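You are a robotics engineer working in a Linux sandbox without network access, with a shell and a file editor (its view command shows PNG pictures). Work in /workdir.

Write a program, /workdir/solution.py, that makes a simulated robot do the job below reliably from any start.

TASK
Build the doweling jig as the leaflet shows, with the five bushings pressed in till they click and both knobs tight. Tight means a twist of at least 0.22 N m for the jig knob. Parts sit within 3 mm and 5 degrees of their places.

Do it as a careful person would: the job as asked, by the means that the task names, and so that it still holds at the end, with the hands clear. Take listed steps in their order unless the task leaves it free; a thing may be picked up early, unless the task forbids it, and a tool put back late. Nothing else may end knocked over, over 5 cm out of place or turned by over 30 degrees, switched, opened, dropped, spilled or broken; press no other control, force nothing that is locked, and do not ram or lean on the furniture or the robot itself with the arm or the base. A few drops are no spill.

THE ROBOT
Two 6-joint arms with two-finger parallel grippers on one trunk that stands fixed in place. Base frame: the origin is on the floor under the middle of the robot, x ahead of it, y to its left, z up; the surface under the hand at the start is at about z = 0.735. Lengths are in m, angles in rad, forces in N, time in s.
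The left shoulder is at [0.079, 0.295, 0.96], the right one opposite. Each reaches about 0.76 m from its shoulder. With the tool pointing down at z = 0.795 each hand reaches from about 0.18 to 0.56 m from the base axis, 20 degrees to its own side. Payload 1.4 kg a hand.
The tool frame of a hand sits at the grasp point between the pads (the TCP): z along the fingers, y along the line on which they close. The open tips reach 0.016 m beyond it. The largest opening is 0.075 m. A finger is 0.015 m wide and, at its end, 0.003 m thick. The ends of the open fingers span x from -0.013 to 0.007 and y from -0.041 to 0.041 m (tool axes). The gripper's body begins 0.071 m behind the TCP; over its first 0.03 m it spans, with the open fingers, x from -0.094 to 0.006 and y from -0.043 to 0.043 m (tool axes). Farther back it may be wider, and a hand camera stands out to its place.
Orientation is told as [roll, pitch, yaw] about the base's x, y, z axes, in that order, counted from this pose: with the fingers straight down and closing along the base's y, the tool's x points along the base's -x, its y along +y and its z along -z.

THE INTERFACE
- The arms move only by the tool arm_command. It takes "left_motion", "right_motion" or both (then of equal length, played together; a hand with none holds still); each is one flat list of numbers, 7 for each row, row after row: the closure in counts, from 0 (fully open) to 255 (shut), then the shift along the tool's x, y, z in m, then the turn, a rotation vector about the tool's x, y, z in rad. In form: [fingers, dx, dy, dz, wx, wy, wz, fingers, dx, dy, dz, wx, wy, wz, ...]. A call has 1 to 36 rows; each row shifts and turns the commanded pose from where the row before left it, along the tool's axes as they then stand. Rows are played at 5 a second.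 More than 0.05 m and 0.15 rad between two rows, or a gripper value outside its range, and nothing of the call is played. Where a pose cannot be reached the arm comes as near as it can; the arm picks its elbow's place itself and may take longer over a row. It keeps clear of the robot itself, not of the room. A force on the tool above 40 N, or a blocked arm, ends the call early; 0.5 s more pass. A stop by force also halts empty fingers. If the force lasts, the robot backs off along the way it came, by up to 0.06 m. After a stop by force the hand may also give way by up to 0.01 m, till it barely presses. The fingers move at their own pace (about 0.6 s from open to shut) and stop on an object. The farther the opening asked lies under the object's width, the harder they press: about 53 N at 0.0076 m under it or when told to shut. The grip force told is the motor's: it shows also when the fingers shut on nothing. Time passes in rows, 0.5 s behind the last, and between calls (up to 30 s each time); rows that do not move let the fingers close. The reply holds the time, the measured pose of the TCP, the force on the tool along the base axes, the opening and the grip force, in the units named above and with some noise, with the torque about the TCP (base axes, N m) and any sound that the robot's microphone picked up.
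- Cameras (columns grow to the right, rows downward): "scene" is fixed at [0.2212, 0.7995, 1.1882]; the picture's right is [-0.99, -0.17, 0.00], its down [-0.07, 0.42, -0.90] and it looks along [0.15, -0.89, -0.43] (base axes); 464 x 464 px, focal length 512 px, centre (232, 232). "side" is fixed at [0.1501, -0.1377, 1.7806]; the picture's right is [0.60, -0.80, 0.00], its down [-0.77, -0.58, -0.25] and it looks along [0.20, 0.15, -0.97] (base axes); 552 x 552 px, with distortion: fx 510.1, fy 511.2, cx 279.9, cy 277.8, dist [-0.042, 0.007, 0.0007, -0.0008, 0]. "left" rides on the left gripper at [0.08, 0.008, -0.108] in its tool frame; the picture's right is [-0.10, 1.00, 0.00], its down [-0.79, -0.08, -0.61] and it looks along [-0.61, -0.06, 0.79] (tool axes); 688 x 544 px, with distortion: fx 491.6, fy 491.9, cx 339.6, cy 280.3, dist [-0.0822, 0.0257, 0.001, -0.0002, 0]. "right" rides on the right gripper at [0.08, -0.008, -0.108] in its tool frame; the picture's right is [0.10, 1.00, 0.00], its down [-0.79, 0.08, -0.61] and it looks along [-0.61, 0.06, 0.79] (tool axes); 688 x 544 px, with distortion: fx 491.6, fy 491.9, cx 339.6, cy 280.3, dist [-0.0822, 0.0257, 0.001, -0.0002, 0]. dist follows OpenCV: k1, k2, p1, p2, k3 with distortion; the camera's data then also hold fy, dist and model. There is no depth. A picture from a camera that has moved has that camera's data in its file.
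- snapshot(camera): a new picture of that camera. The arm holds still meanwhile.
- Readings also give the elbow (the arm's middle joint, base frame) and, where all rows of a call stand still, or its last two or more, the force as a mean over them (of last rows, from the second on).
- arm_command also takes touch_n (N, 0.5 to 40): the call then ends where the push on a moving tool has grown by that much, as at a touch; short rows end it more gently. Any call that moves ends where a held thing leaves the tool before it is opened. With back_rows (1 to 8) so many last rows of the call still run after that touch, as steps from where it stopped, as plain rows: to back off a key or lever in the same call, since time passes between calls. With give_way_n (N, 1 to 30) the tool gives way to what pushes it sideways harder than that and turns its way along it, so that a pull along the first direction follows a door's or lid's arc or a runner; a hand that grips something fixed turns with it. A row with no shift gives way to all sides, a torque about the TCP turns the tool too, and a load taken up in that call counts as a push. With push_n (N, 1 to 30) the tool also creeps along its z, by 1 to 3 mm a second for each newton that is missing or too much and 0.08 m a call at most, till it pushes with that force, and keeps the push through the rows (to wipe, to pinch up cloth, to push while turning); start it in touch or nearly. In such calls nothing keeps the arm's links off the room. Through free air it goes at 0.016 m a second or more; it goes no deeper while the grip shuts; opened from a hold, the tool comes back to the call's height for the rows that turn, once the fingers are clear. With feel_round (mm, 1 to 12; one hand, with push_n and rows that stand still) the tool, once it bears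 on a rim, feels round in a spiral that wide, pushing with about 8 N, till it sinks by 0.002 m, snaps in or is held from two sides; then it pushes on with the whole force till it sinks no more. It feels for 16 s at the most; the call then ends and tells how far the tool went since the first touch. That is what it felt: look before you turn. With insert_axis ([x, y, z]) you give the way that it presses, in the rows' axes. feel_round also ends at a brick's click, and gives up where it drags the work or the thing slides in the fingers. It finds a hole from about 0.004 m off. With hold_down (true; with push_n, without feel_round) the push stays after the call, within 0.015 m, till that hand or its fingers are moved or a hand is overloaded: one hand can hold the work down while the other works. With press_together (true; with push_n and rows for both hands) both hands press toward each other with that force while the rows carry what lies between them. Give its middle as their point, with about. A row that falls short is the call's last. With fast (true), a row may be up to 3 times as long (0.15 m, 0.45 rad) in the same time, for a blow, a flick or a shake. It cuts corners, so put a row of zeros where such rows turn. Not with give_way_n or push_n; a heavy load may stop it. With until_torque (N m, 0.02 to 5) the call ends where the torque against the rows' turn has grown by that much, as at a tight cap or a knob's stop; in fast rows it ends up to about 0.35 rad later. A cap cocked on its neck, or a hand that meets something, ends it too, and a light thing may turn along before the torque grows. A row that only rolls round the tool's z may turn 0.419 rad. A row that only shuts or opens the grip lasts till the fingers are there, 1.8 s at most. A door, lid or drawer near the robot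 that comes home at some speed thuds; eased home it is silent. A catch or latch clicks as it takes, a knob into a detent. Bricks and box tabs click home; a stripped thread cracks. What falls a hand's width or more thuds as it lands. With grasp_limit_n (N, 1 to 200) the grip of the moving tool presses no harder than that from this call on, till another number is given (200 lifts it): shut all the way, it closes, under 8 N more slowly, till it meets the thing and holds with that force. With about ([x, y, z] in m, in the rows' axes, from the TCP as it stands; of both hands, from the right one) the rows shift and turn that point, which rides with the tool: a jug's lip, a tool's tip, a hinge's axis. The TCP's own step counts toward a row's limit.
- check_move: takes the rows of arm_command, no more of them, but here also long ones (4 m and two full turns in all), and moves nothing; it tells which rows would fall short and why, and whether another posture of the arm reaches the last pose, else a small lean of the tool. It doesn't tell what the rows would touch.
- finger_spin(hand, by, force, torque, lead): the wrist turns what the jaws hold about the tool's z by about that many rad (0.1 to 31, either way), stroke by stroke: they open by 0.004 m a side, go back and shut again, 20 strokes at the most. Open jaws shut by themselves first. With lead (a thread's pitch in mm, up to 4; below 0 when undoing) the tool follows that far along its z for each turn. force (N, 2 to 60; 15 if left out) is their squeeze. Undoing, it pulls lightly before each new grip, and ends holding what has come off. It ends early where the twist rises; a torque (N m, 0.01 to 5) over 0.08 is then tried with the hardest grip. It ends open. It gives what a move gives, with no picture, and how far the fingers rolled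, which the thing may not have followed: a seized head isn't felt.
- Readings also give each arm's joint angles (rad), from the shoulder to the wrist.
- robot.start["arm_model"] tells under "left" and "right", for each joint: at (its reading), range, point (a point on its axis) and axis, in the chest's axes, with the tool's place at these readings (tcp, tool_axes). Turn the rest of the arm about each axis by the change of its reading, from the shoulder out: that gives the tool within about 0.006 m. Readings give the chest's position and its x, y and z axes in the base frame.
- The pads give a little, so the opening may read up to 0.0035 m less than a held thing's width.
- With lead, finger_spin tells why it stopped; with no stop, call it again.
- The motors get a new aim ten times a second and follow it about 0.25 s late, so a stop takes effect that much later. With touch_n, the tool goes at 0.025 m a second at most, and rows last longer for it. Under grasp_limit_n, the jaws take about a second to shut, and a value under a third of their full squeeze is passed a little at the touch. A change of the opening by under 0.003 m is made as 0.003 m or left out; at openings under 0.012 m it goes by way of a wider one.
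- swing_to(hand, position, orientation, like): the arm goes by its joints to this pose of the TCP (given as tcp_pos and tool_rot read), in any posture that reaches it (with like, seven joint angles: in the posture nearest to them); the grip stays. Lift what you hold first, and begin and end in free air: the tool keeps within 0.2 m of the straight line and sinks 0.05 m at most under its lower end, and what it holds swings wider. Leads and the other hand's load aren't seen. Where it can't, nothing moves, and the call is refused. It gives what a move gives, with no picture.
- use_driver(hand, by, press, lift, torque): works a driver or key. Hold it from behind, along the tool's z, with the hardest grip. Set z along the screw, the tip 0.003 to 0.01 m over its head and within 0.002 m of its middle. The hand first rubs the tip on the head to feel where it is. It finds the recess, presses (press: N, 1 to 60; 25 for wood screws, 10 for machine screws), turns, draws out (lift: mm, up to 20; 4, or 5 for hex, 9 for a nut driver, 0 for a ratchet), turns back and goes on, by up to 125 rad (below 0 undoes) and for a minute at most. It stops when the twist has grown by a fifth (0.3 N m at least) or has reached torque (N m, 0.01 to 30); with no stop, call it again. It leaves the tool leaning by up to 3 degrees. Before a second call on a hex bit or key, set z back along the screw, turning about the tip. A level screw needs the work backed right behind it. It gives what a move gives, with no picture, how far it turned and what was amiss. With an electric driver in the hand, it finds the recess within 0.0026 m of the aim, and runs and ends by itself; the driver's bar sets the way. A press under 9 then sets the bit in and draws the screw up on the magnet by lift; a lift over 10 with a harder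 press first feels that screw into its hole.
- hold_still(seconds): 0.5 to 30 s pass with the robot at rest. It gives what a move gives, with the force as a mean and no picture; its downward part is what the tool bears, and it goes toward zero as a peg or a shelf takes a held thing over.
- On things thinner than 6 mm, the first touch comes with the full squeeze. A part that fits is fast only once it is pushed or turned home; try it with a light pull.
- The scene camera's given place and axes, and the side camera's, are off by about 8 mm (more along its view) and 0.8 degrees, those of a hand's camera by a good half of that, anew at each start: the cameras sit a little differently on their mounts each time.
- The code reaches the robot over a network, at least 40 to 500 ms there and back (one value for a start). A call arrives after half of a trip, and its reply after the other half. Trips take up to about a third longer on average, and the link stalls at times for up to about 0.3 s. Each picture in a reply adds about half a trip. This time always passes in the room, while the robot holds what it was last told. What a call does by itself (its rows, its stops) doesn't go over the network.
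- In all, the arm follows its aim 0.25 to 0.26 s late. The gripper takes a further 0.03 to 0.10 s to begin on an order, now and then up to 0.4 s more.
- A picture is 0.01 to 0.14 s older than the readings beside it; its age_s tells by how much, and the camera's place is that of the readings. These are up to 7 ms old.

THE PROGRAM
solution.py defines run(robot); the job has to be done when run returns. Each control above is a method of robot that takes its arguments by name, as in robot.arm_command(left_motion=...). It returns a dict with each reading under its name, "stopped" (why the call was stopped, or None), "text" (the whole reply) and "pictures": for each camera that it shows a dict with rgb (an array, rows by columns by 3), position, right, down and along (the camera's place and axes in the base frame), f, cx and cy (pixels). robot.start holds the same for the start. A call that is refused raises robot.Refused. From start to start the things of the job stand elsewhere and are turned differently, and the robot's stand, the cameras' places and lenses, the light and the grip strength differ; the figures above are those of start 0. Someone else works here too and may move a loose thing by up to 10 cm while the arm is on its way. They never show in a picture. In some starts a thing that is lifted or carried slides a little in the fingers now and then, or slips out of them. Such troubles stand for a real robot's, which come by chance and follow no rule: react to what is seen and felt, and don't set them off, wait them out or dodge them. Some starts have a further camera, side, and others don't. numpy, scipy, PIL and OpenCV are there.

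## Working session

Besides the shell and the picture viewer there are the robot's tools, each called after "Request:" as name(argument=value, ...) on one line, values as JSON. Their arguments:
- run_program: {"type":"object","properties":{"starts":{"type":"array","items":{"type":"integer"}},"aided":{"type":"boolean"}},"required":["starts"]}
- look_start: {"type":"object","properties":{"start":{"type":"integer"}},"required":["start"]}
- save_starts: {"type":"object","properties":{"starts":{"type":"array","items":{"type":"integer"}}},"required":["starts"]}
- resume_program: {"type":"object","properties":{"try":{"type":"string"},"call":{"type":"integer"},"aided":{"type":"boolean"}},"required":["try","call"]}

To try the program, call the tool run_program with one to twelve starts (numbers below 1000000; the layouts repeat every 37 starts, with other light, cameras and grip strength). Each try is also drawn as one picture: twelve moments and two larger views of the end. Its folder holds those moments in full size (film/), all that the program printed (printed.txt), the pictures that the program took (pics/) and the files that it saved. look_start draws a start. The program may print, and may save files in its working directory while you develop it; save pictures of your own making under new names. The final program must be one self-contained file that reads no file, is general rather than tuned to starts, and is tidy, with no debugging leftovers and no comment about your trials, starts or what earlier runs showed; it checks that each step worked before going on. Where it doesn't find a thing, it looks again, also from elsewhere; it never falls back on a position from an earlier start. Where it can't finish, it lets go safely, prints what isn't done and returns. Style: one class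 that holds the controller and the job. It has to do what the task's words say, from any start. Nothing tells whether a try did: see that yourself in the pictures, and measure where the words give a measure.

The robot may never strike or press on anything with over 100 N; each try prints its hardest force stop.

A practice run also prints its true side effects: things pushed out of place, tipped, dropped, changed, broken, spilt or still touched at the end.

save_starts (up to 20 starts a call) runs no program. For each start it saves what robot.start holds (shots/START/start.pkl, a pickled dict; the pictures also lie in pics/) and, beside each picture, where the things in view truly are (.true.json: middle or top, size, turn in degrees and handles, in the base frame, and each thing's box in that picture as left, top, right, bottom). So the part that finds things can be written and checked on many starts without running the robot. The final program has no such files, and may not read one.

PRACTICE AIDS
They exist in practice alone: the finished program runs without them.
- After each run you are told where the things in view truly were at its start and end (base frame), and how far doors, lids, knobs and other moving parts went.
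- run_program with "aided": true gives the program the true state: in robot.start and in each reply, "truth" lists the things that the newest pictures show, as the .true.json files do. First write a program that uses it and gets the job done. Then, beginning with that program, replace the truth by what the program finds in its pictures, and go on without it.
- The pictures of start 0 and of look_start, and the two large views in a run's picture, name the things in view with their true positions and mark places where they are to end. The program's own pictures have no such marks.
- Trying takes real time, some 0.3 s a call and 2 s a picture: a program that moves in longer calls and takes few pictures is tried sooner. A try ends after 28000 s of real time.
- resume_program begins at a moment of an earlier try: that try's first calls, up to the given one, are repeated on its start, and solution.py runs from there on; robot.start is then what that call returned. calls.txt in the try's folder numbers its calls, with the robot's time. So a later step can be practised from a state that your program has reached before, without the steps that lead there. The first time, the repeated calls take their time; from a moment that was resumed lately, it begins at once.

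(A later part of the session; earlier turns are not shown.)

```bash
cd /workdir; cat dev/g_move.py; cat tmp/lead8.py; python3 tmp/lead8.py 028_start180:r:173:185; cat tmp/k33.py tmp/k32.py
```

```text
    # ------------------------------------------------------------ moving

    def call(self, control, **arguments):
        try:
            self.reading = getattr(self.robot, control)(**arguments)
        except self.robot.Refused as refusal:
            raise Mishap(f"a move was refused ({refusal})") from refusal
        self.heard += "".join(line for line in self.reading["text"].splitlines() if line.startswith("heard"))
        return self.reading["stopped"]

    def as_read(self, hand, tool):
        """What the tool reads when it truly has this pose."""
        return chain(hand, self.joints_for(hand, tool))[0]

    def loaded(self, hand, tool, point, force):
        """The joints to command so that the soft arm, held at this pose, pushes on a point with this force."""
        joints = self.joints_for(hand, tool)
        _, points, directions = self.true_chain(hand, joints)
        return joints + np.cross(directions, point - points) @ force / STIFFNESS

    def bearing_down(self, hand, tool, point, force):
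        """The joints to command to press down on a point; the push slants as much as the weak wrist needs."""
        _, points, directions = self.true_chain(hand, self.joints_for(hand, tool))
        lever = np.cross(directions[3], point - points[3])
        excess = force * lever[2] - np.clip(force * lever[2], -WRIST_TORQUE, WRIST_TORQUE)
        return self.loaded(hand, tool, point, np.r_[lever[:2] * excess / (lever[:2] @ lever[:2]), -force])

    def rows(self, hand, aims, step=0.045, straight=True, fast=False):
        """Rows that lead the hand's command through these poses, straight or by its joints."""
        here, rows = self.command[hand], []
        for aim in aims:
            start, whole, joints = here, twist_between(here, aim), solve_joints(hand, np.array([here, aim]))
            longest = np.array([step, 0.148]) * (2.2 if fast else 1)
            count = int(max(np.linalg.norm(whole.reshape(2, 3), axis=1) / longest)) + 1
            while True:
                way = [start] + [twisted(start, whole * share) if straight else chain(hand, (1 - share, share) @ joints)[0]
                                 for share in np.arange(1, count) / count] + [aim]
                steps = np.array([twist_between(np.eye(4), inverse(a) @ b) for a, b in zip(way, way[1:])])
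                if (np.linalg.norm(steps.reshape(-1, 2, 3), axis=2) < longest * (1.08, 1)).all():
                    break
                count, straight = count + 1, straight or count > 80
            here, rows = aim, rows + steps.tolist()
        return rows

    def play(self, rows, rest=1, **options):
        """Plays rows ({hand: rows}) and a few still ones behind them. Returns why it stopped early, or None."""
        count = max(map(len, rows.values())) + rest
        for first in range(0, count, 36):
            batch = {hand: np.array((own + [[0.0] * 6] * count)[:count][first:first + 36]) for hand, own in rows.items()}
            motions = {hand + "_motion": np.insert(own, 0, self.closure[hand], 1).ravel().tolist() for hand, own in batch.items()}
            stopped = self.call("arm_command", **motions, **options)
            for hand, own in batch.items():
                for row in own:
                    self.command[hand] = self.command[hand] @ pose(row[:3], rot(row[3:]))
                if stopped or "out of reach" in self.reading["text"]:
                    self.command[hand] = self.read_tool(hand)
            if stopped and self.carried and "left the tool" in stopped:
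                raise Lost(self.carried.part, f"the {self.carried.part.kind} slipped out")
            if stopped:
                return stopped

    def steer(self, hand, aims, step=0.015, rest=1):
        """Moves the command on by as much as the tool has to go to pass through these true poses."""
        here = self.read_tool(hand)
        aims = [twisted(here, self.lead(hand) + twist_between(here, self.as_read(hand, aim))) for aim in aims]
        return self.play({hand: self.rows(hand, aims, step)}, rest)

    def lead(self, hand):
        """How far the command is shifted and turned beyond the tool; the soft arm pushes in proportion."""
        return twist_between(self.read_tool(hand), self.command[hand])

    def relax(self, hand):
        """Takes the command back to where the tool is."""
        self.play({hand: self.rows(hand, [self.read_tool(hand)], 0.02)})
        if norm(self.lead(hand)[:3]) > 0.013:
            self.command[hand] = self.read_tool(hand)

    def look(self, hand):
        view = self.make_view(hand, self.robot.snapshot(camera=hand)["pictures"][hand])
        self.renew_play(hand, view.joints)
        self.mask_gripper(view)
        view.unexplained = self.unexplained(view)
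        return view

    def set_jaws(self, hand, width):
        self.closure[hand] = float(np.clip(255 * (1 - width / OPEN), 0, 255))

    def work_jaws(self, hand, width):
        self.set_jaws(hand, width)
        self.play({hand: []}, rest=2)
        return self.reading[hand + "_gripper_width"]

    def lifted(self, hand, tool, points, height):
        """A pose in reach, about above this one, at which all the hand's points are so high over the bench."""
        raised = shifted(tool, UP * max(TABLE + height - place(tool, points)[:, 2].min(), 0))
        inward = (shoulder(hand) - tool[:3, 3]) * (1, 1, 0)
        tries = np.array([shifted(raised, inward / norm(inward) * pull) for pull in (0, 0.02, 0.05, 0.08, -0.03, 0.12, -0.07, 0.16)])
        return tries[np.argmax(np.minimum(self.margin(hand, tries), 0.08))]

    def travel(self, hand, goal):
        """Takes the hand and what it holds through free air to this pose, by the lowest way that is clear."""
        held, width = self.held_by(hand), max(self.reading[hand + "_gripper_width"], OPEN * (1 - self.closure[hand] / 255))
        load = np.vstack([np.zeros((0, 3))] + [place(part.frame, points_on(part.shape)) for part in held])
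        points, start, best = np.vstack([gripper_points(width)[0], load]), self.tool(hand), None
        for heights in [(0, 0), (0.08, 0.08)] + [(0, 0.14), (0, 0.17)] * len(held) + [(0.14, 0.14), (0.18, 0.18), (0.23, 0.23)]:
            stops = [self.lifted(hand, end, points, height) for end, height in zip((start, goal), heights) if height] + [goal]
            postures = [self.joints(hand)] + [self.joints_for(hand, stop) for stop in stops]
            way = np.array([self.true_chain(hand, joints)[0] for a, b in zip(postures, postures[1:])
                            for joints in np.linspace(a, b, 2 + int(abs(b - a).max() / 0.04))])
            swept, slack = hand_at(hand, way, width)
            swept = np.hstack([swept, [place(tool, load) for tool in way]])
            room = self.room(swept, np.r_[slack, np.full(len(load), 2 * MM)], held)
            needed = np.min([room[end] + np.linalg.norm((swept - swept[end]) * (0.7, 0.7, 0.1), axis=2).min(1) for end in (0, -1)], 0)
            spare = min((room - np.minimum(needed, 0.028)).min() + 3 * MM, 0)
            if best is None or spare > best[0]:
                best = spare, stops
            if spare == 0:
                break
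        stops = [stop for stop, last in zip(best[1], [start] + best[1]) if stop is goal or norm(twist_between(last, stop)) > 5 * MM]
        aims = np.repeat([self.as_read(hand, stop) for stop in stops], 2, 0)
        stopped = self.play({hand: self.rows(hand, aims, 0.03 if held else 0.045, straight=False)}, rest=0)
        if stopped or norm(self.lead(hand)[:3]) > 0.025:
            self.relax(hand)
            raise Mishap(f"the {hand} arm was stopped on its way")
        if norm(self.lead(hand)[:3]) > 7 * MM:
            # In free air so large a lead is an error in reckoning the command, as a stop leaves one.
            self.command[hand] = twisted(self.read_tool(hand), 0.3 * self.lead(hand))

    def settle(self, hand, aim, across, along, points=((0, 0, 0.01),), step=0.015):
        """Works the soft arm up to this pose, till these points of the tool's frame are near enough across and along
        the vertical. Each try allows a little more. Returns whether it got there."""
        for allowed in np.linspace(1, 3, 9):
            miss = place(self.tool(hand), points) - place(aim, points)
            miss = max(np.hypot(miss[:, 0], miss[:, 1]).max() / across, abs(miss[:, 2]).max() / along)
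            if norm(self.lead(hand)[:3]) > 0.014:
                self.relax(hand)
                if miss > 3:
                    raise Mishap(f"something is in the way of the {hand} hand")
                return True
            if miss < allowed:
                return True
            self.steer(hand, [aim], step)
        return False

    def park(self, hand):
        """Takes the hand out of the way."""
        parked = pose((0.24, 0.42 * SIDE[hand], 0.99), rot_z(0.5 * SIDE[hand]) @ DOWN)
        if norm(self.tool(hand)[:3, 3] - parked[:3, 3]) > 0.04:
            self.travel(hand, parked)

    def go_to(self, hand, goal):
        self.park(HANDS[hand == "left"])
        self.travel(hand, goal)

    def look_at(self, spot, distance):
        """Points a hand at the spot from about this far and takes a view, if any pose allows it."""
        tools = np.concatenate([facing(spot, ALL_ROUND, range(-45, 31, 15)) @ pose((0, 0, -away)) for away in (distance, distance + 0.04)])
        options = []
        for hand in HANDS:
            eyes = (tools @ self.mount[hand])[:, :3, 3]
            steep = (eyes - spot)[:, 2] / np.linalg.norm(eyes - spot, axis=1)
            way = abs(solve_joints(hand, tools) - self.joints(hand)).max(1)
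            costs = self.rate(hand, tools, OPEN, None, 0.02) + 4 * (1 - steep) + 0.15 * way + 8 * np.linalg.norm(eyes - spot, axis=1)
            options += [(costs[index], hand, index, eyes[index]) for index in np.flatnonzero(np.isfinite(costs))]
        around = spot + 0.012 * np.array([[1, 0, 0.5], [-1, 0, 0.5], [0, 1, 0.5], [0, -1, 0.5]])
        options = [(cost + self.hidden(around, eye, None).sum(), hand, index) for cost, hand, index, eye in sorted(options)[:60]]
        if not options:
            return []
        _, hand, index = min(options)
        self.set_jaws(hand, OPEN)
        self.go_to(hand, tools[index])
        self.play({hand: []}, rest=1)
        return [self.look(hand)]
__name__='x'
exec(open('/workdir/tmp/lead4.py').read())
for a in sys.argv[1:]:
    run,hand,a,b=a.split(':'); a,b=int(a),int(b); print(run)
    for n,h,rows,t,dq,o,mv,q in leads(run):
        if h[0]==hand and a<=n<=b: print(n,len(rows),'lead',np.round(t[:3]*1000,1),'mv',np.round(mv[:3]*1000,1),'q',np.round(q/DEG).astype(int),'dq',np.round(dq/DEG,1),o[h+'_force'],o[h+'_gripper_width'],o[h+'_tcp_pos'][2],[l[:60] for l in o['text'].split('\n') if not l.startswith(('t:','left_','right_','chest','stops so','left joints','right joints'))] or '')
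028_start180
173 18 lead [-1.7 -2.2 -4.5] mv [-155.3  120.7  -85.3] q [ 40  42  16 -40  30 -52] dq [-0.3  0.9  0.3 -0.4  0.3  0.2] [1.3, 0.3, 0.5] 0.0598 0.8013 
174 3 lead [-3.  -0.5 -4.1] mv [ -7.3   1.4 -15.1] q [ 41  43  17 -43  30 -52] dq [-0.   0.8  0.4 -0.6  0.6 -0.4] [0.5, 0.5, -0.2] 0.0598 0.7862 
176 2 lead [-3.1 -0.1 -2.6] mv [-5.5  3.1 -6.1] q [ 42  44  19 -46  31 -55] dq [ 0.1  0.4  0.6 -0.7  0.6 -0.5] [0.2, 0.5, 0.0] 0.0459 0.7801 
177 3 lead [-3.9 -0.7 -2.8] mv [ -8.7   4.9 -12.2] q [ 44  45  21 -50  32 -57] dq [ 0.2  0.5  0.6 -0.7  0.6 -0.4] [0.7, -0.5, 0.4] 0.0459 0.7679 
178 4 lead [-8.4 -1.4 -7.4] mv [-0.6  2.1 -2.1] q [ 44  45  21 -51  32 -58] dq [ 0.6  1.2  1.1 -1.6  0.8  0. ] [2.9, -0.8, 4.0] 0.0459 0.7658 
179 4 lead [-11.7  -1.9 -11.1] mv [-1.2 -0.2 -1. ] q [ 44  45  21 -51  32 -58] dq [ 0.9  1.8  1.4 -2.4  1.1  0.4] [1.9, -2.2, 8.5] 0.0459 0.7648 
180 3 lead [-14.9  -3.2 -14.3] mv [ 0.   0.7 -0.4] q [ 44  45  21 -51  32 -58] dq [ 1.1  2.5  1.6 -2.8  1.5  0.8] [5.1, 0.1, 11.9] 0.0457 0.7644 
181 2 lead [-2.4 -1.  -3. ] mv [ 0.7 -1.   1.1] q [ 44  45  21 -51  31 -58] dq [ 0.   0.4  0.6 -0.8  0.4 -0. ] [-0.9, -0.3, 0.9] 0.0459 0.7655 
182 2 lead [-2.4 -1.7 -1.7] mv [ 0.7 -0.3 -0.2] q [ 44  45  21 -51  31 -58] dq [-0.   0.4  0.2  0.   0.3  0.3] [0.0, -0.3, -0.1] 0.0459 0.7653 
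183 3 lead [-1.7 -0.9  1.1] mv [-0.4 -1.2 27.4] q [ 44  40  21 -46  31 -57] dq [-0.  -0.1  0.3  0.2  0.3  0.1] [-0.3, -0.3, -0.8] 0.0459 0.7927 
184 15 lead [-2.1 -0.   1. ] mv [72.3  1.6  4.1] q [ 59  35  12 -48   0  30] dq [ 0.2 -0.7  0.8 -0.6  0.2 -0.1] [0.9, 0.1, 0.1] 0.0598 0.7968 
185 2 lead [-3.8 -2.6 -3.8] mv [ 0.8  4.8 -6.8] q [ 59  35  14 -51   0  30] dq [ 0.2  0.3  0.6 -0.2  0.1 -0.3] [0.0, -0.5, 1.2] 0.0598 0.79 
__name__='x'
exec(open('/workdir/tmp/k32.py').read())
for d in sys.argv[1:]:
    run=os.path.basename(d); n=[int(l[1:].split()[0]) for l in open(d+'/notes.txt') if 'checkpoint bar' in l]
    if not n: continue
    J=load_cp(run,n[0]); t=time.time(); out=[]
    for p in [p for k in (*HEADS,'washer','knob') for p in J.loose(k)]:
        m=J.plan_aside(p)
        if np.isfinite(m.cost): out.append(f'{p.kind} {p.frame[:2,3]} -> {m.stage[:2,3]} {m.hand} {m.cost:.1f}')
    print(run,int(run.split('start')[1])%37,f'{time.time()-t:.0f}s',out,flush=True)
exec(open('/workdir/dev/lab.py').read())
def load_cp(run,n):
    J=JigBuilder.__new__(JigBuilder); vars(J).update(pickle.load(open(f'/workdir/runs/{run}/cp{n:03d}.pkl','rb')))
    for p in J.parts: p.shape=SHAPES.get(p.kind,p.shape)
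    return J
def take(J,p): return {h:round(float(J.taking_costs(h,p,rest_of(p).grip,p.frame[None]).min()),1) for h in HANDS}
if __name__=='__main__':
  run='027_start180'
  for f in sorted(glob.glob(f'/workdir/runs/{run}/cp*.pkl')):
    n=int(f[-7:-4]); J=load_cp(run,n); p=min(J.loose('knob'),key=lambda p:p.frame[0,3]); print(n,[s.kind for s in J.seats if not s.done][0],p.frame[:3,3]*1000,take(J,p))
  print(J.calibration['left'][:6]/DEG,J.calibration['right'][:6]/DEG)
  old=hand_at
  for sl in 35,32,28,0:
    def hand_at(h,t,w):
        a,b=old(h,t,w); b=b.copy(); b[-3:]=sl*MM; return a,b
    print(sl,take(J,p))
```

View /workdir/runs/028_start180/v175.jpg

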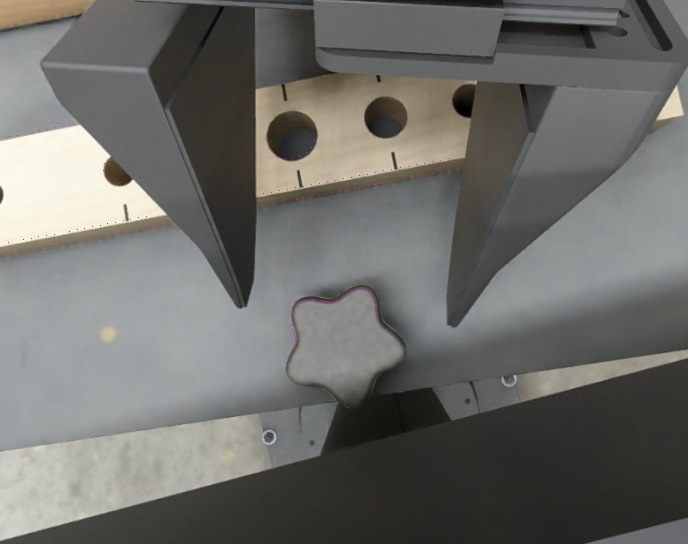

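```bash
cd /workdir; ls runs/028_start180 runs/028_start180/film; cat dev/a_geom.py dev/b_shapes.py; cat runs/028_start180/calls.txt | tail -90 | head -20 | cut -c1-200
```

```text
runs/028_start180:
calls.txt
cp172.pkl
cp218.pkl
film
film.png
log.pkl
notes.txt
pics
printed.txt
solution.py
v175.jpg
v186.jpg
v196.jpg
v198.jpg
v201.jpg
v217.jpg
v222.jpg
v232.jpg
v235.jpg
v243.jpg
v246.jpg
view175.pkl
view186.pkl
view196.pkl
view198.pkl
view201.pkl
view217.pkl
view222.pkl
view232.pkl
view235.pkl
view243.pkl
view246.pkl

runs/028_start180/film:
00_0s.png
01_19s.png
02_74s.png
03_96s.png
04_114s.png
05_150s.png
06_182s.png
07_226s.png
08_266s.png
09_317s.png
10_403s.png
11_448s.png
from contextlib import suppress
from copy import deepcopy
from itertools import product
from operator import attrgetter
from types import SimpleNamespace as Record

import cv2
import numpy as np
from scipy.spatial.transform import Rotation

MM = 1e-3
DEG = np.pi / 180
UP = np.array([0.0, 0.0, 1.0])
TABLE = 0.735
HANDS = ("left", "right")
SIDE = {"left": 1.0, "right": -1.0}

# ---------------------------------------------------------------- poses (4 x 4)


def rot_x(a):
    c, s = np.cos(a), np.sin(a)
    return np.array([[1, 0, 0], [0, c, -s], [0, s, c]])


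def rot_y(a):
    c, s = np.cos(a), np.sin(a)
    return np.array([[c, 0, s], [0, 1, 0], [-s, 0, c]])


def rot_z(a):
    c, s = np.cos(a), np.sin(a)
    return np.array([[c, -s, 0], [s, c, 0], [0, 0, 1]])


def rot(vector):
    return cv2.Rodrigues(np.asarray(vector, float))[0]


def rot_vector(matrix):
    return Rotation.from_matrix(matrix).as_rotvec()


def pose(position=(0, 0, 0), axes=np.eye(3)):
    out = np.eye(4)
    out[:3, :3], out[:3, 3] = axes, position
    return out


def inverse(frame):
    return pose(-frame[:3, :3].T @ frame[:3, 3], frame[:3, :3].T)


def place(frame, points):
    return np.asarray(points) @ frame[:3, :3].T + frame[:3, 3]


def local(frame, points):
    return (np.asarray(points) - frame[:3, 3]) @ frame[:3, :3]


def shifted(frame, offset):
    return pose(offset) @ frame


def twisted(frame, twist):
    """The frame shifted by twist[:3] and turned about its own origin by twist[3:]."""
    return pose(frame[:3, 3] + twist[:3], rot(twist[3:]) @ frame[:3, :3])


def turned(frame, centre, angle):
    """The frame turned about the vertical through a point."""
    return pose(centre, rot_z(angle)) @ shifted(frame, -np.asarray(centre))


def twist_between(a, b):
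    return np.r_[b[:3, 3] - a[:3, 3], rot_vector(b[:3, :3] @ a[:3, :3].T)]


def heading(vector):
    return np.arctan2(vector[1], vector[0])


def wrap(angle, period=2 * np.pi):
    return (angle + period / 2) % period - period / 2


def norm(vector):
    return float(np.linalg.norm(vector))


# ---------------------------------------------------------------- the arms

DOWN = np.diag([-1.0, 1.0, -1.0])
LINKS = np.array([[20, 0, 0], [0, 0, 264], [245, 0, 60], [0, 0, -74], [0, 0, 0], [-44, 0, -166.3]]) * MM
JOINT_LOW = np.array([-2.5, -1.535, -1.535, -3.106, -1.535, -2.059])
JOINT_HIGH = np.array([2.5, 2.059, 1.483, -0.035, 1.535, 2.059])
STIFFNESS = np.array([80, 80, 80, 10, 10, 10])
SHOULDER_TORQUE, WRIST_TORQUE = 11.5, 1.35
FOREARM, ELBOW_BEND = np.hypot(0.245, 0.06), np.arctan2(0.245, 0.06)


def shoulder(hand):
    return np.array([0.06, 0.3 * SIDE[hand], 0.96])


def chain(hand, joints, trunk=np.eye(4)):
    """The tool's pose, and a point on and the direction of each joint's axis."""
    at, axes, points, directions = place(trunk, shoulder(hand)), trunk[:3, :3], [], []
    for turn, axis, angle, link in zip((rot_z, rot_y, rot_y, rot_y, rot_x, rot_z), (2, 1, 1, 1, 0, 2), joints, LINKS):
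        axes = axes @ turn(angle)
        points.append(at)
        directions.append(axes[:, axis])
        at = at + axes @ link
    return pose(at, axes @ DOWN), np.array(points), np.array(directions)


def solve_joints(hand, tools):
    """Elbow-up joint angles for one or many tool poses; past its reach the arm is stretched out."""
    axes = tools[..., :3, :3] @ DOWN
    x, y, z = np.moveaxis(tools[..., :3, 3] - axes @ LINKS[5] - shoulder(hand), -1, 0)
    swing = np.arctan2(y, x)
    cos, sin = np.cos(swing)[..., None], np.sin(swing)[..., None]
    ahead, aside = cos * axes[..., 0, :] + sin * axes[..., 1, :], cos * axes[..., 1, :] - sin * axes[..., 0, :]
    pitch = np.arctan2(ahead[..., 2], axes[..., 2, 2])
    out, up, upper = np.hypot(x, y) - LINKS[0, 0] - LINKS[3, 2] * np.sin(pitch), z - LINKS[3, 2] * np.cos(pitch), LINKS[1, 2]
    bend = np.arccos(np.clip((out**2 + up**2 - upper**2 - FOREARM**2) / (2 * upper * FOREARM), -1, 1))
    lift = np.arctan2(out, up) - np.arctan2(FOREARM * np.sin(bend), upper + FOREARM * np.cos(bend))
    elbow = bend - ELBOW_BEND
    return np.stack([swing, lift, elbow, pitch - lift - elbow, np.arcsin(np.clip(-aside[..., 2], -1, 1)),
                     np.arctan2(aside[..., 0], aside[..., 1])], -1)


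def joint_margin(joints, errors=0.0):
    """How far (rad) each posture is from a stretched elbow or a joint's end, as it reads or with these errors."""
    ends = np.minimum(joints + np.minimum(errors, 0) - JOINT_LOW, JOINT_HIGH - joints - np.maximum(errors, 0))
    return np.minimum(ends.min(-1), 0.4 * (joints[..., 2] + ELBOW_BEND).clip(0)**2)


def within_range(hand, tool):
    return chain(hand, np.clip(solve_joints(hand, tool), JOINT_LOW + 0.05, JOINT_HIGH - 0.05))[0]


# An arm's calibration: 6 joint zero errors, the camera's shift and turn on its mount, 5 gains for the sag
# of the joints under the arm's weight, the play that the 6 joints have taken up, and the trunk's shift and lean.
MOUNT, PLAY, TRUNK = slice(6, 12), slice(17, 23), slice(23, 29)
JOINT_PLAY = np.array([0.15, 0.08, 0.1, 0.2, 0.2, 0.25]) * DEG
CALIBRATION_MEAN = np.r_[np.zeros(12), np.array([0.04, 0.2, 0.25, 0.25, 0.3]) * DEG, np.zeros(12)]
CALIBRATION_SPREAD = np.r_[np.full(6, 2.2 * DEG), np.full(3, 5.5 * MM), np.full(3, 0.45 * DEG),
                           np.array([0.03, 0.1, 0.1, 0.2, 0.2]) * DEG, JOINT_PLAY,
                           np.full(3, 0.8 * MM), np.full(3, 0.15 * DEG)]
SHARED_SPREAD = np.r_[np.zeros(TRUNK.start + 2), 3 * MM, 1.2 * DEG, 1.2 * DEG, 0]
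CHEST = pose((0, 0, 0.96))


def error_basis(hand, joints):
    """The matrix that turns a calibration into the joints' errors in this posture."""
    tool, points, directions = chain(hand, joints)
    weights = ((points[1] + points[2]) / 2, 11.8), ((points[2] + points[3]) / 2, 9.8), (points[3], 4.4), \
        (points[4], 3.9), (place(tool, (-0.044, 0, -0.11)), 6.9)
    load = [sum(w * ((at[0] - points[j, 0]) * directions[j, 1] - (at[1] - points[j, 1]) * directions[j, 0])
                for at, w in weights[j - 1:]) for j in (1, 3, 4)]
    basis = np.eye(6, TRUNK.stop) + np.eye(6, TRUNK.stop, PLAY.start)
    basis[[1, 3, 4, 3, 4], 12 + np.arange(5)] = load[0], np.tanh(load[1] / 0.1), np.tanh(load[2] / 0.1), *load[1:]
    return basis


def screws(at, axes):
    """Shifts along and turns about these axes through a point, as motions (v, w) of the base frame."""
    return np.block([[axes, np.cross(at, axes.T).T], [np.zeros((3, 3)), axes]])


# ---------------------------------------------------------------- shapes (given in mm)


def block(length, width, bottom, top):
    return Record(kind="block", low=np.array([-length / 2, -width / 2, bottom]) * MM,
                  high=np.array([length / 2, width / 2, top]) * MM)


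def drum(diameter, bottom, top, x=0, y=0, rims=(True, True), lobes=0):
    return Record(kind="drum", at=np.array([x, y]) * MM, radius=diameter / 2 * MM, bottom=bottom * MM, top=top * MM,
                  rims=rims, lobes=lobes * MM)


def ring(diameter, z, x=0, y=0, facing=1):
    return Record(kind="ring", at=np.array([x, y]) * MM, radius=diameter / 2 * MM, z=z * MM, facing=facing)


def outline(shape, eye, step):
    """Points and tangents of the edges of a shape that face the eye, all in the shape's frame."""
    points, tangents = [], []

    def line(a, b):
        count = max(2, int(norm(b - a) / step))
        points.append(a + (np.arange(count)[:, None] + 0.5) / count * (b - a))
        tangents.append(np.tile((b - a) / norm(b - a), (count, 1)))

    for solid in shape:
        if solid.kind == "block":
            ends = np.array([solid.low, solid.high])
            faces = np.array([eye < solid.low, eye > solid.high])
            for a, b, c in (0, 1, 2), (1, 2, 0), (2, 0, 1):
                for i, j in np.ndindex(2, 2):
                    if faces[i, b] or faces[j, c]:
                        edge = ends.copy()
                        edge[:, b], edge[:, c] = ends[i, b], ends[j, c]
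                        line(*edge)
            continue
        angle = np.linspace(0, 2 * np.pi, max(12, int(7 * solid.radius / step)), endpoint=False)
        out, along = np.c_[np.cos(angle), np.sin(angle), 0 * angle], np.c_[-np.sin(angle), np.cos(angle), 0 * angle]
        if solid.kind == "ring":
            if (eye[2] - solid.z) * solid.facing > 0.2 * norm(eye - (*solid.at, solid.z)):
                points.append(out * solid.radius + (*solid.at, solid.z))
                tangents.append(along)
            continue
        radius = solid.radius + solid.lobes * np.cos(5 * angle)[:, None]
        along = along * radius - out * 5 * solid.lobes * np.sin(5 * angle)[:, None]
        rim, along = out * radius + (*solid.at, 0), along / np.linalg.norm(along, axis=1, keepdims=True)
        wall = (eye[0] - rim[:, 0]) * along[:, 1] > (eye[1] - rim[:, 1]) * along[:, 0]
        for z, cap, drawn in zip((solid.bottom, solid.top), (eye[2] < solid.bottom, eye[2] > solid.top), solid.rims):
            if drawn:
                points.append(rim[wall | cap] + z * UP)
                tangents.append(along[wall | cap])
        away = eye[:2] - solid.at
        if not solid.lobes and norm(away) > 0.25 * abs(eye[2] - solid.top) + solid.radius:
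            for a in heading(away) + np.array([-1, 1]) * np.arccos(solid.radius / norm(away)):
                foot = solid.at + solid.radius * np.array([np.cos(a), np.sin(a)])
                line(np.r_[foot, solid.bottom], np.r_[foot, solid.top])
    return np.vstack(points), np.vstack(tangents)


def edges_from(shape, eye, step):
    """The part of the outline that the shape itself does not hide, evenly spaced as the eye sees it."""
    points, tangents = outline(shape, eye, step)
    kept = np.flatnonzero(~crossed(shape, points, eye))
    sights = (points[kept] - eye) / np.linalg.norm(points[kept] - eye, axis=1, keepdims=True)
    crowd = np.exp((sights @ sights.T - 1) / (0.45 * step / norm(eye))**2).sum(1)
    kept = kept[np.diff(np.floor(np.cumsum(np.minimum(1.2 / crowd, 1))), prepend=0) > 0]
    return points[kept], tangents[kept]


def points_on(shape):
    return np.vstack([outline(shape, eye, 0.008)[0] for eye in (UP, -UP)])


def corners_of(solid):
    """Points whose hull is a block or a drum."""
    if solid.kind == "block":
        return np.array(list(product(*zip(solid.low, solid.high))))
    angle = np.arange(20) * np.pi / 10
    rim = solid.at + (solid.radius + solid.lobes * np.cos(5 * angle))[:, None] * np.c_[np.cos(angle), np.sin(angle)]
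    return np.c_[np.tile(rim, (2, 1)), np.repeat((solid.bottom, solid.top), len(rim))]


def crossed(shape, points, eye, grow=-0.4 * MM):
    """Which of the lines of sight from these points to the eye pass through the shape."""
    sight = eye - points
    sight[abs(sight) < 1e-9] = 1e-9
    hit = np.zeros(len(points), bool)
    for solid in shape:
        if solid.kind == "block":
            a, b = (solid.low - grow - points) / sight, (solid.high + grow - points) / sight
            enter, leave = np.minimum(a, b).max(1), np.maximum(a, b).min(1)
        elif solid.kind == "drum":
            a, b = (solid.bottom - grow - points[:, 2]) / sight[:, 2], (solid.top + grow - points[:, 2]) / sight[:, 2]
            off, flat = points[:, :2] - solid.at, sight[:, :2]
            square = (flat**2).sum(1)
            middle = -(off * flat).sum(1) / square
            radius = solid.radius + grow
            if solid.lobes:
                where = off + flat * b[:, None]
                radius = radius + solid.lobes * np.cos(5 * np.arctan2(where[:, 1], where[:, 0]))
            half = np.sqrt(np.maximum(middle**2 - ((off**2).sum(1) - radius**2) / square, 0))
            enter, leave = np.maximum(np.minimum(a, b), middle - half), np.minimum(np.maximum(a, b), middle + half)
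        else:
            continue
        hit |= np.minimum(leave, 1) > np.maximum(enter, 0) + 1e-7
    return hit


def distance_to(shape, points):
    """Distance from each point to the shape (negative inside)."""
    best = np.full(len(points), np.inf)
    for solid in shape:
        if solid.kind == "block":
            gap = np.maximum(solid.low - points, points - solid.high)
        elif solid.kind == "drum":
            gap = np.c_[np.hypot(*(points[:, :2] - solid.at).T) - solid.radius - solid.lobes,
                        np.maximum(solid.bottom - points[:, 2], points[:, 2] - solid.top)]
        else:
            continue
        best = np.minimum(best, np.linalg.norm(np.maximum(gap, 0), axis=1) + np.minimum(gap.max(1), 0))
    return best


165 294.3 s arm_command
166 295.5 s arm_command
167 296.7 s arm_command
168 297.9 s arm_command
169 299.1 s arm_command
170 300.4 s arm_command
171 300.8 s snapshot
172 303.3 s arm_command
173 317.4 s arm_command
174 318.8 s arm_command
175 319.1 s snapshot
176 320.7 s arm_command
177 322.1 s arm_command
178 323.7 s arm_command
179 325.3 s arm_command
180 326.7 s arm_command
181 327.9 s arm_command
182 329.1 s arm_command
183 330.5 s arm_command
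184 343.4 s arm_command
```

```bash
cd /workdir; cat dev/c_parts.py
```

```text
# ---------------------------------------------------------------- the jig and the gripper

BED_TOP, BAR_TOP, STUD_TOP, STUD_X, STUD_Y = 32, 92, 109, 110, -7.5
HEAD, SHANK = 10, 17
PEGS = (-55, 28.5), (55, 28.5), (-70, -1.5), (-70, -27.5)
BAR_HOLES = (-110, 9.1), (-62, 11.4), (-33, 14.4), (0, 17.4), (33, 14.4), (62, 11.4), (110, 9.1)


def bushing(head, shank, bore):
    return [drum(head, 0, HEAD - 0.7, rims=(True, False)), drum(shank, 1.5 - SHANK, 0, rims=(False, True)),
            drum(shank - 1.6, -SHANK, 0.5 - SHANK, rims=(True, False)), drum(head - 1.4, HEAD - 0.7, HEAD, rims=(False, True)),
            ring(bore + 1.4, HEAD), ring(bore, -SHANK, facing=-1)]


SHAPES = {
    "bed": [block(279.2, 109.1, 4.3, BED_TOP - 0.3)]
    + [drum(7.8, *span, x, STUD_Y) for x in (-STUD_X, STUD_X) for span in ((BED_TOP, BAR_TOP), (BAR_TOP, STUD_TOP))]
    + [drum(8, BED_TOP, BED_TOP + 10, x, y, rims=(True, False)) for x, y in PEGS],
    "holder": [block(124, 84, 0, 26)],
    "leaflet": [block(100, 450, 0, 305)],
    "bar": [block(259.8, 37.9, 0, 19.9)] + [ring(bore, z, x, facing=side) for z, side in ((20, 1), (0, -1)) for x, bore in BAR_HOLES],
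    "fence": [block(169.7, 19.8, 0, 31.9)] + [ring(8.5, 0, x, facing=-1) for x in (-55, 55)],
    "stop": [block(47.8, 21.8, 0, 27.8)] + [ring(8.5, 0, x, facing=-1) for x in (-13, 13)],
    "spacer": [drum(29.9, 0, 39.9), ring(8.9, 39.9), ring(8.9, 0, facing=-1)],
    "washer": [drum(25.9, 0, 8), ring(8.7, 8), ring(8.7, 0, facing=-1)],
    "knob": [drum(35.2, 13.3, 25.6, lobes=2.75), drum(21.5, 0, 13.3)],
    "small bushing": bushing(16.9, 10.8, 6.2),
    "medium bushing": bushing(19.9, 13.8, 8.2),
    "large bushing": bushing(22.9, 16.8, 10.2),
}

RADIUS = {kind: np.linalg.norm(points_on(shape), axis=1).max() for kind, shape in SHAPES.items()}
HEADS = {"small bushing": 17, "medium bushing": 20, "large bushing": 23}
FOOTPRINTS = {"bar": (0.262, 0.04), "holder": (0.126, 0.086), "fence": (0.172, 0.026)}
# The ranges of each kind's lightness, redness and yellowness against the bench.
COLOURS = {
    "bar": (0.1, 0.7, -0.08, 0.1, -0.05, 0.2), "holder": (0, 0.5, -0.05, 0.25, 0.15, 0.45),
    "fence": (-1.2, -0.25, 0.15, 0.45, 0.1, 0.4), "stop": (-0.9, -0.05, 0.4, 0.8, 0.1, 0.4),
    "spacer": (-0.55, 0.05, 0.17, 0.45, 0.42, 0.9), "washer": (-0.4, 0.7, -0.06, 0.07, -0.06, 0.1),
    "knob": (-1.3, -0.15, -0.05, 0.1, -0.05, 0.13), "small bushing": (-0.8, 0.3, 0.05, 0.33, 0.2, 1.5),
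    "medium bushing": (-0.45, 0.6, -0.05, 0.08, -0.05, 0.12), "large bushing": (-1.8, -0.6, -0.08, 0.08, -0.13, 0.06),
}
# What tells a block's top from its bottom (mm): the ticks on the bar, and the peg holes under the fence and the stop.
MARKS = {"bar": [(x, y, 20) for x in (-62, -33, 0, 33, 62) for y in (-16, 16)],
         "fence": [(-55, 0, 0), (55, 0, 0)], "stop": [(-13, 0, 0), (13, 0, 0)]}
PLINTH = [block(360, 860, 792, 857)]

# A finger in the tool's frame (mm): for each z, how far its back lies outside of its pad, and the x of its heel.
FINGER_Z = np.array([-56, -50, -30, -13, 0, 5, 10, 16])
FINGER_BACK = np.array([22, 21.74, 13.45, 6.4, 4.09, 3.26, 2.42, 0.38])
FINGER_HEEL = np.array([-70, -64, -45.56, -30.1, -19.8, -15.94, -11.1, -5.35])
FINGER_FRONT, FINGER_TIP = 7, 16
OPEN = 0.075


def finger_corners(width, side):
    y = side * (width / 2 / MM + np.r_[FINGER_BACK, 0 * FINGER_Z, 0 * FINGER_Z])
    return np.c_[np.r_[np.full(2 * len(FINGER_Z), FINGER_FRONT), FINGER_HEEL], y, np.tile(FINGER_Z, 3)] * MM


def finger_edges(width):
    """Points and tangents of the edges of the open fingers that the hand's camera sees."""
    back, heel = np.linspace(13, -48, 30), np.linspace(15, -28, 22)
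    lines = [np.c_[FINGER_FRONT + 0 * back, np.interp(back, FINGER_Z, FINGER_BACK), back],
             np.c_[np.interp(heel, FINGER_Z, FINGER_HEEL), np.interp(heel, [-30, -10, 5], [1.58, 0.32, 0]), heel],
             np.linspace((4, 0, FINGER_TIP), (-5, 0, FINGER_TIP), 6)]
    lines = [(line * MM + (0, width / 2, 0)) * (1, side, 1) for line in lines for side in (-1, 1)]
    return np.vstack(lines), np.vstack([np.gradient(line, axis=0) for line in lines])


def gripper_points(width):
    """Points on the hand in the tool's frame, and the room that each of them needs."""
    z = np.array([16, 10, 4, -3, -11, -19, -27, -36, -45, -54])
    back, heel = np.interp(z, (-50, 10, FINGER_TIP), FINGER_BACK[[1, -2, -1]]), FINGER_HEEL[-1] - FINGER_TIP + z
    finger = np.vstack([np.c_[FINGER_FRONT + share * (heel - FINGER_FRONT), width / 2 / MM + out * back, z]
                        for share, out in ((0, 0), (0, 1), (0.33, 1), (0.67, 1), (1, 1), (1, 0))])
    finger = np.vstack([finger, [(x, width / 2 / MM + out, -63) for x in (-94, -78) for out in (4, 22)]])
    palm = [(x, y, -71) for x in np.linspace(-82, 7, 6) for y in np.linspace(-43, 43, 6)]
    sides = [(x, y, -95) for x in (-82, -38, 7) for y in (-43, 43)] + [(-82, 0, -112), (20, 0, -122), (45, 0, -122)]
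    camera = [(x, y, z) for x, z in ((70, -115), (90, -101), (104, -120), (85, -134)) for y in (-20, 0, 20)]
    wrist = [(-44 + r * np.cos(a), r * np.sin(a), z) for a in np.arange(8) * np.pi / 4 for r, z in ((30, -135), (80, -195))]
    groups = finger, finger * (1, -1, 1), palm, sides, camera, wrist
    slack = 2 * [np.interp(finger[:, 2], (-56, -12, 16), (6, 2.5, 1.5))] + [np.full(len(group), 10) for group in groups[2:]]
    return np.vstack(groups) * MM, np.concatenate(slack) * MM


def hand_at(hand, tools, width):
    """Points on the hand at these poses, opened so wide, and the room that each of them needs.
    The last ones lie along the motor that stands out sideways from the wrist."""
    (shut, slack), turn = gripper_points(0), solve_joints(hand, tools)[..., 5, None, None]
    points = shut + (gripper_points(1)[0] - shut) * np.broadcast_to(width, tools.shape[:-2])[..., None, None]
    motor = LINKS[5] - np.array([[45], [65], [82]]) * MM * np.concatenate([np.cos(turn), np.sin(turn), 0 * turn], -1)
    points = np.concatenate([points, motor], -2) @ tools[..., :3, :3].swapaxes(-1, -2) + tools[..., None, :3, 3]
    return points, np.r_[slack, np.full(3, 38 * MM)]


def retreat(tools, aslant):
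    """The way in which open fingers clear what lies between them: along themselves, or as steeply as their gap allows."""
    return -tools[..., :3, 2] if aslant else UP - tools[..., :3, 1] * tools[..., 2:3, 1]


def grips(width, height, pad, floor, turns=(0, 180), leans=range(-50, 36, 5), offsets=(0,), rolls=(0,), least=-3):
    """Ways to hold a part (mm and degrees), as the tool's pose in the part's frame: the pad's point (x, z) lies
    at this height on the part's axis, or higher if the fingertips would be below the floor. A block may be taken with
    the hand rolled about its length; it then tips into line with the pads as they close. In a good grip the
    opening reads at least so much less than the width."""
    hold, take, opening, cost = [], [], [], []
    for turn, lean, offset, roll in product(turns, leans, offsets, rolls):
        axes = rot_z(turn * DEG) @ rot_y(lean * DEG) @ DOWN
        at = (offset, 0, height) - axes @ (pad[0], 0, pad[1])
        tips = min(axes[2] @ (x, 0, FINGER_TIP) for x in (FINGER_FRONT, FINGER_HEEL[-1]))
        at[2], middle = max(at[2], floor + abs(roll) / 4 - tips), pose((0, 0, height * MM))
        opening.append(((width + 2 * (height - at[2] - tips) * np.sin(abs(roll) * DEG)) * MM + 2 * GAP) / np.cos(roll * DEG))
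        hold.append(pose(at * MM, axes))
        take.append(middle @ pose(axes=rot_x(roll * DEG)) @ inverse(middle) @ hold[-1])
        cost.append((offset / 100)**2 + abs(roll) / 8)
    return Record(width=np.full(len(hold), width * MM), least=np.full(len(hold), least * MM), firm=np.full(len(hold), True),
                  hold=np.array(hold), take=np.array(take), opening=np.array(opening), cost=np.array(cost))


def showing_ends(grip, half, top):
    """Makes those grips on a long part dear in which the hand's camera sees neither of its ends."""
    sights = np.array([local(hold, np.array([(-half, 0, top), (half, 0, top)]) * MM) for hold in grip.hold]) - (0.08, 0, -0.108)
    grip.cost += np.clip((abs(np.arctan2(-sights[..., 0], sights[..., 2]) / DEG - 30).min(1) - 13) / 3, 0, 2.5)
    return grip


def rest(grip, height=0, tip=0, centre=0, step=360, period=360, spin=0):
    """A way to lie on the bench, spun about the own z and tipped about y: its frame, the turns about the vertical that
    look different, and its grips. A tipped part keeps the grips that come from above, raised as the bench demands."""
    frame = pose((-centre * MM, 0, TABLE + height * MM), rot_y(tip * DEG) @ rot_z(spin * DEG))
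    if tip:
        tools = frame @ grip.hold
        tips = np.array([(x * MM, side * (grip.opening[0] / 2 + MM), FINGER_TIP * MM)
                         for x in (FINGER_FRONT, FINGER_HEEL[-1]) for side in (-1, 1)])
        lift = np.maximum(TABLE + MM - tools[:, 2, 3] - (tools[:, 2, :3] @ tips.T).min(1), 0)
        back = lift * -tools[:, 2, 2]
        grip.hold[:, :3, 3] += lift[:, None] * frame[2, :3]
        grip.take, grip.cost = grip.hold, 3 * abs(tools[:, 2, 1]) + lift / (1.2 * MM)
        kept = (back < 2.3 * MM) & (lift < 4 * MM) & (tools[:, 2, 2] < -0.35) & (abs(tools[:, 2, 1]) < 0.55)
        grip = Record(**{name: values[kept] for name, values in vars(grip).items()})
    return Record(frame=frame, turns=wrap(np.arange(0, period, step), period) * DEG, grip=grip)


def upside_down(width, height, top, turns, period):
    """On its head. The hand cannot turn the part quite onto its side; it is let go short of that, and tips over."""
    leans, alike = np.array([-50, -45, -40, -35, 35, 40]), [wrap(turn - side, period) + side for side in (0, 180) for turn in turns]
    way = rest(grips(width, height, (0.5, 12), -99, np.tile(turns, 2), 180 + leans), top, 180, 0, 12, period)
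    way.grip.hold = grips(width, height, (0.5, 12), -99, alike, 180 + 1.5 * leans).hold
    return way


def block_rests(kind, upright):
    """Upright, on its end, on either side and upside down. A toppled block is taken near an end, and turned over by
    way of standing on its other end."""
    size, ways = (SHAPES[kind][0].high - SHAPES[kind][0].low) / MM, [upright]
    for axes in rot_y(-np.pi / 2), rot_x(np.pi / 2), rot_x(-np.pi / 2), rot_x(np.pi):
        length, width, height = abs(axes) @ size
        frame = pose(height / 2 * MM * UP, axes) @ pose(-size[2] / 2 * MM * UP)
        grip = grips(width, height - 10, (-2, 7), 2.5, leans=range(-60, 61, 10), offsets=(10 - length / 2, length / 2 - 10))
        grip.take = inverse(frame) @ grip.take
        grip.hold = np.array([pose(axes=rot_z(np.pi * (take[0, 3] < 0))) @ take for take in grip.take])
        ways.append(Record(frame=shifted(frame, TABLE * UP), turns=upright.turns, grip=grip))
    return ways


def bushing_rests(head):
    """On its side, on its shank and on its head. On its side it is taken square across the head or, only to move it,
    by the shank, askew or from end to end."""
    side = rest(grips(head, 5, (0.5, 11.5), -9, ACROSS, ANY_LEAN, least=0.5), 0.491 * head, 79, -3.5, 15)
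    others = [rest(grips(head - 6, -10, (0.5, 12), -99, ACROSS, ANY_LEAN), 0.491 * head, 79, -3.5).grip]
    for width, x, turns in (head + 3, 8.5, (15, 30, 150, 165)), (29, 0, (60, 75, 90, 105, 120)):
        others.append(grips(width, 5, (0.5, 12), 1.5, np.r_[turns, np.add(turns, 180)]))
        others[-1].hold = others[-1].take = inverse(side.frame) @ pose((x * MM, 0, TABLE)) @ others[-1].hold
    for loose in others:
        loose.cost, loose.firm = loose.cost + 1 + 4 * (loose is others[0]), ~loose.firm
        side.grip = Record(**{name: np.concatenate([values, getattr(loose, name)]) for name, values in vars(side.grip).items()})
    standing = rest(grips(head, 5, (0.5, 10), -9, ALL_ROUND, range(-55, 36, 5)), SHANK)
    return [side, standing, upside_down(head - 6, -8, HEAD, ALL_ROUND, 1)]


GAP, LET_GO, HOVER, SWEEP, PUSH = np.array([4, 3, 45, 2.5, 40]) * MM
DEAR, DETOUR, COST = 4.0, 1.5, attrgetter("cost")
ALL_ROUND, ACROSS, LOBES = range(0, 360, 15), np.add.outer((0, 180), range(-30, 31, 10)).ravel(), range(18, 360, 36)
ANY_LEAN, ROLLS = range(-180, 180, 5), (0, -6, 6, -12, 12, -18, 18, -25, 25, -32, 32)
# The ways in which each kind can rest, the usual one first.
RESTS = {
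    "bar": block_rests("bar", rest(grips(38, 11, (-2, 8), 2.5, offsets=(0, -16, 16, -47, 47)), step=15, period=180)),
    "fence": block_rests("fence", rest(showing_ends(grips(20, 22, (-2, 6), 9, (0, 180), range(-55, 36, 5),
                                                          (0, -20, 20, -40, 40, -68, 68), ROLLS), 85, 32), step=15, period=180)),
    "stop": block_rests("stop", rest(grips(22, 19, (-2, 7), 8, rolls=ROLLS), step=12, period=180)),
    "spacer": [rest(grips(30, 27, (-2, 6), 12, ALL_ROUND)), rest(grips(30, 24, (-1, 9), -99, ACROSS, ANY_LEAN), 15, 90, 20, 15, 180)],
    "holder": [rest(None)],
    "washer": [rest(grips(26, 4, (0.5, 12), 1.5, ALL_ROUND))],
    "knob": [rest(grips(38, 20, (-1, 8), 8, LOBES), step=12, period=72),
             *(rest(grips(38, 20, (-1, 8), -99, LOBES, ANY_LEAN), height, tip, -15, 15, spin=spin)
               for height, tip in ((8.7, -54), (20, -90)) for spin in (0, 24, 48)),
             upside_down(21.5, 5, 25.6, LOBES, 72)],
    **{kind: bushing_rests(head) for kind, head in HEADS.items()},
}
RESTS["large bushing"].insert(0, RESTS["large bushing"].pop(1))
KNOB_HOLDS = grips(38, 20, (-1, 8), 8, (0,), range(-40, 31, 10)).hold
PITCH, TIGHT, ARC_STEP = 1.25 * MM, 0.45, 6 * DEG
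# The spread of a held part's pose in the tool's frame: as it was taken, after a slide, and after a long one.
HOLD_SPREADS = np.array([[0.8, 0.4, 0.8, 0.4, 0.5, 0.4], [3, 0.5, 3, 1, 8, 1], [6, 1, 6, 4, 20, 4]]) * np.repeat([MM, DEG], 3)


def laid_out(way, spot):
    """The frames of a thing that rests this way over a spot (x, y, height above the bench)."""
    return np.array([pose(spot, rot_z(turn)) @ way.frame for turn in way.turns])


def rest_of(part):
    return max(RESTS[part.kind], key=lambda way: way.frame[2, :3] @ part.frame[2, :3])


def leading_points(kind):
    """The points of a part that first meet its hole, pegs or studs."""
    if kind in ("bar", "fence", "stop"):
        return np.array([(0.75 * RADIUS[kind] * side, 0, 0) for side in (-1, 1)])
    return np.array([(0, 0, -SHANK * MM * (kind in HEADS))])


def facing(spot, yaws, leans):
    """Poses of the tool at a spot, for all these turns and leans (degrees)."""
    return np.array([pose(spot, rot_z(yaw * DEG) @ rot_y(lean * DEG) @ DOWN) for yaw, lean in product(yaws, leans)])


def poking(leans, rolls=(0,)):
    """Poses of the shut hand, so leaned and rolled (degrees), that have the fingertips' lowest point at the origin."""
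    tools = np.concatenate([facing((0, 0, 0), ALL_ROUND, leans) @ pose(axes=rot_x(roll * DEG)) for roll in rolls])
    corners = np.array([(x, 0, FINGER_TIP) for x in (FINGER_FRONT, FINGER_HEEL[-1])]) * MM
    lowest = np.exp(-tools[:, 2, :3] @ corners.T / MM)
    return tools @ np.array([pose(-tip) for tip in lowest @ corners / lowest.sum(1, keepdims=True)])


def new_seat(kind, x, y, z, entry, turns=ALL_ROUND, proud=0):
    """A part's place in the bed's frame (mm), from how far above it is guided, its equally good turns, and how much
    higher it rests till it is pressed or screwed home."""
    return Record(kind=kind, frames=np.array([pose(np.array([x, y, z]) * MM, rot_z(turn * DEG)) for turn in turns]),
                  entry=entry * MM, proud=proud * MM, part=None, frame=None, done=False)


def seats():
    """The places of the parts, in the order of the leaflet."""
    ends = -STUD_X, STUD_X
    return [new_seat("stop", -70, -14.5, BED_TOP, 14, (90, 270)), new_seat("fence", 0, 28.5, BED_TOP, 14, (0, 180)),
            *(new_seat("spacer", x, STUD_Y, BED_TOP, STUD_TOP - BED_TOP) for x in ends),
            new_seat("bar", 0, STUD_Y, BAR_TOP - 20, STUD_TOP - BAR_TOP + 20, (0, 180)),
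            *(new_seat(size + " bushing", x, STUD_Y, BAR_TOP, SHANK, proud=2) for size, x in
              (("small", -62), ("medium", -33), ("large", 0), ("medium", 33), ("small", 62))),
            *(new_seat("washer", x, STUD_Y, BAR_TOP, STUD_TOP - BAR_TOP) for x in ends),
            *(new_seat("knob", x, STUD_Y, BAR_TOP + 8, STUD_TOP - BAR_TOP - 8, range(0, 360, 12), 7) for x in ends)]


# Where the hands go to look over the bench: x, y, z, lean and turn.
LOOKOUTS = {
    "left": ((0.35, 0.33, 1.01, -0.35, -1.3), (0.4, 0.31, 0.98, 0.15, -1.3), (0.36, 0.19, 1.03, -0.3, -1.3),
             (0.36, 0.09, 1.01, -0.15, -1.2), (0.46, 0.08, 0.97, -0.25, 0.1), (0.45, 0.16, 0.99, 0.3, 1.6)),
    "right": ((0.42, -0.39, 0.98, -0.25, 1.3), (0.44, -0.29, 0.98, -0.15, 1.4), (0.42, -0.16, 1.0, 0.25, -1.6),
              (0.46, -0.27, 0.97, -0.05, -1.6), (0.39, -0.41, 0.97, 0.05, -1.7), (0.39, -0.39, 0.99, 0.25, -1.9)),
}
SURVEY_OFFSETS = (0, 0, 0), (-0.04, 0.04, 0.02), (-0.02, -0.05, 0.03), (0.03, 0.02, -0.02)
SURE, LIKELY, FAINT = 0.52, 0.42, 0.28
PLAIN, MARKED = 0.08, 0.2
```

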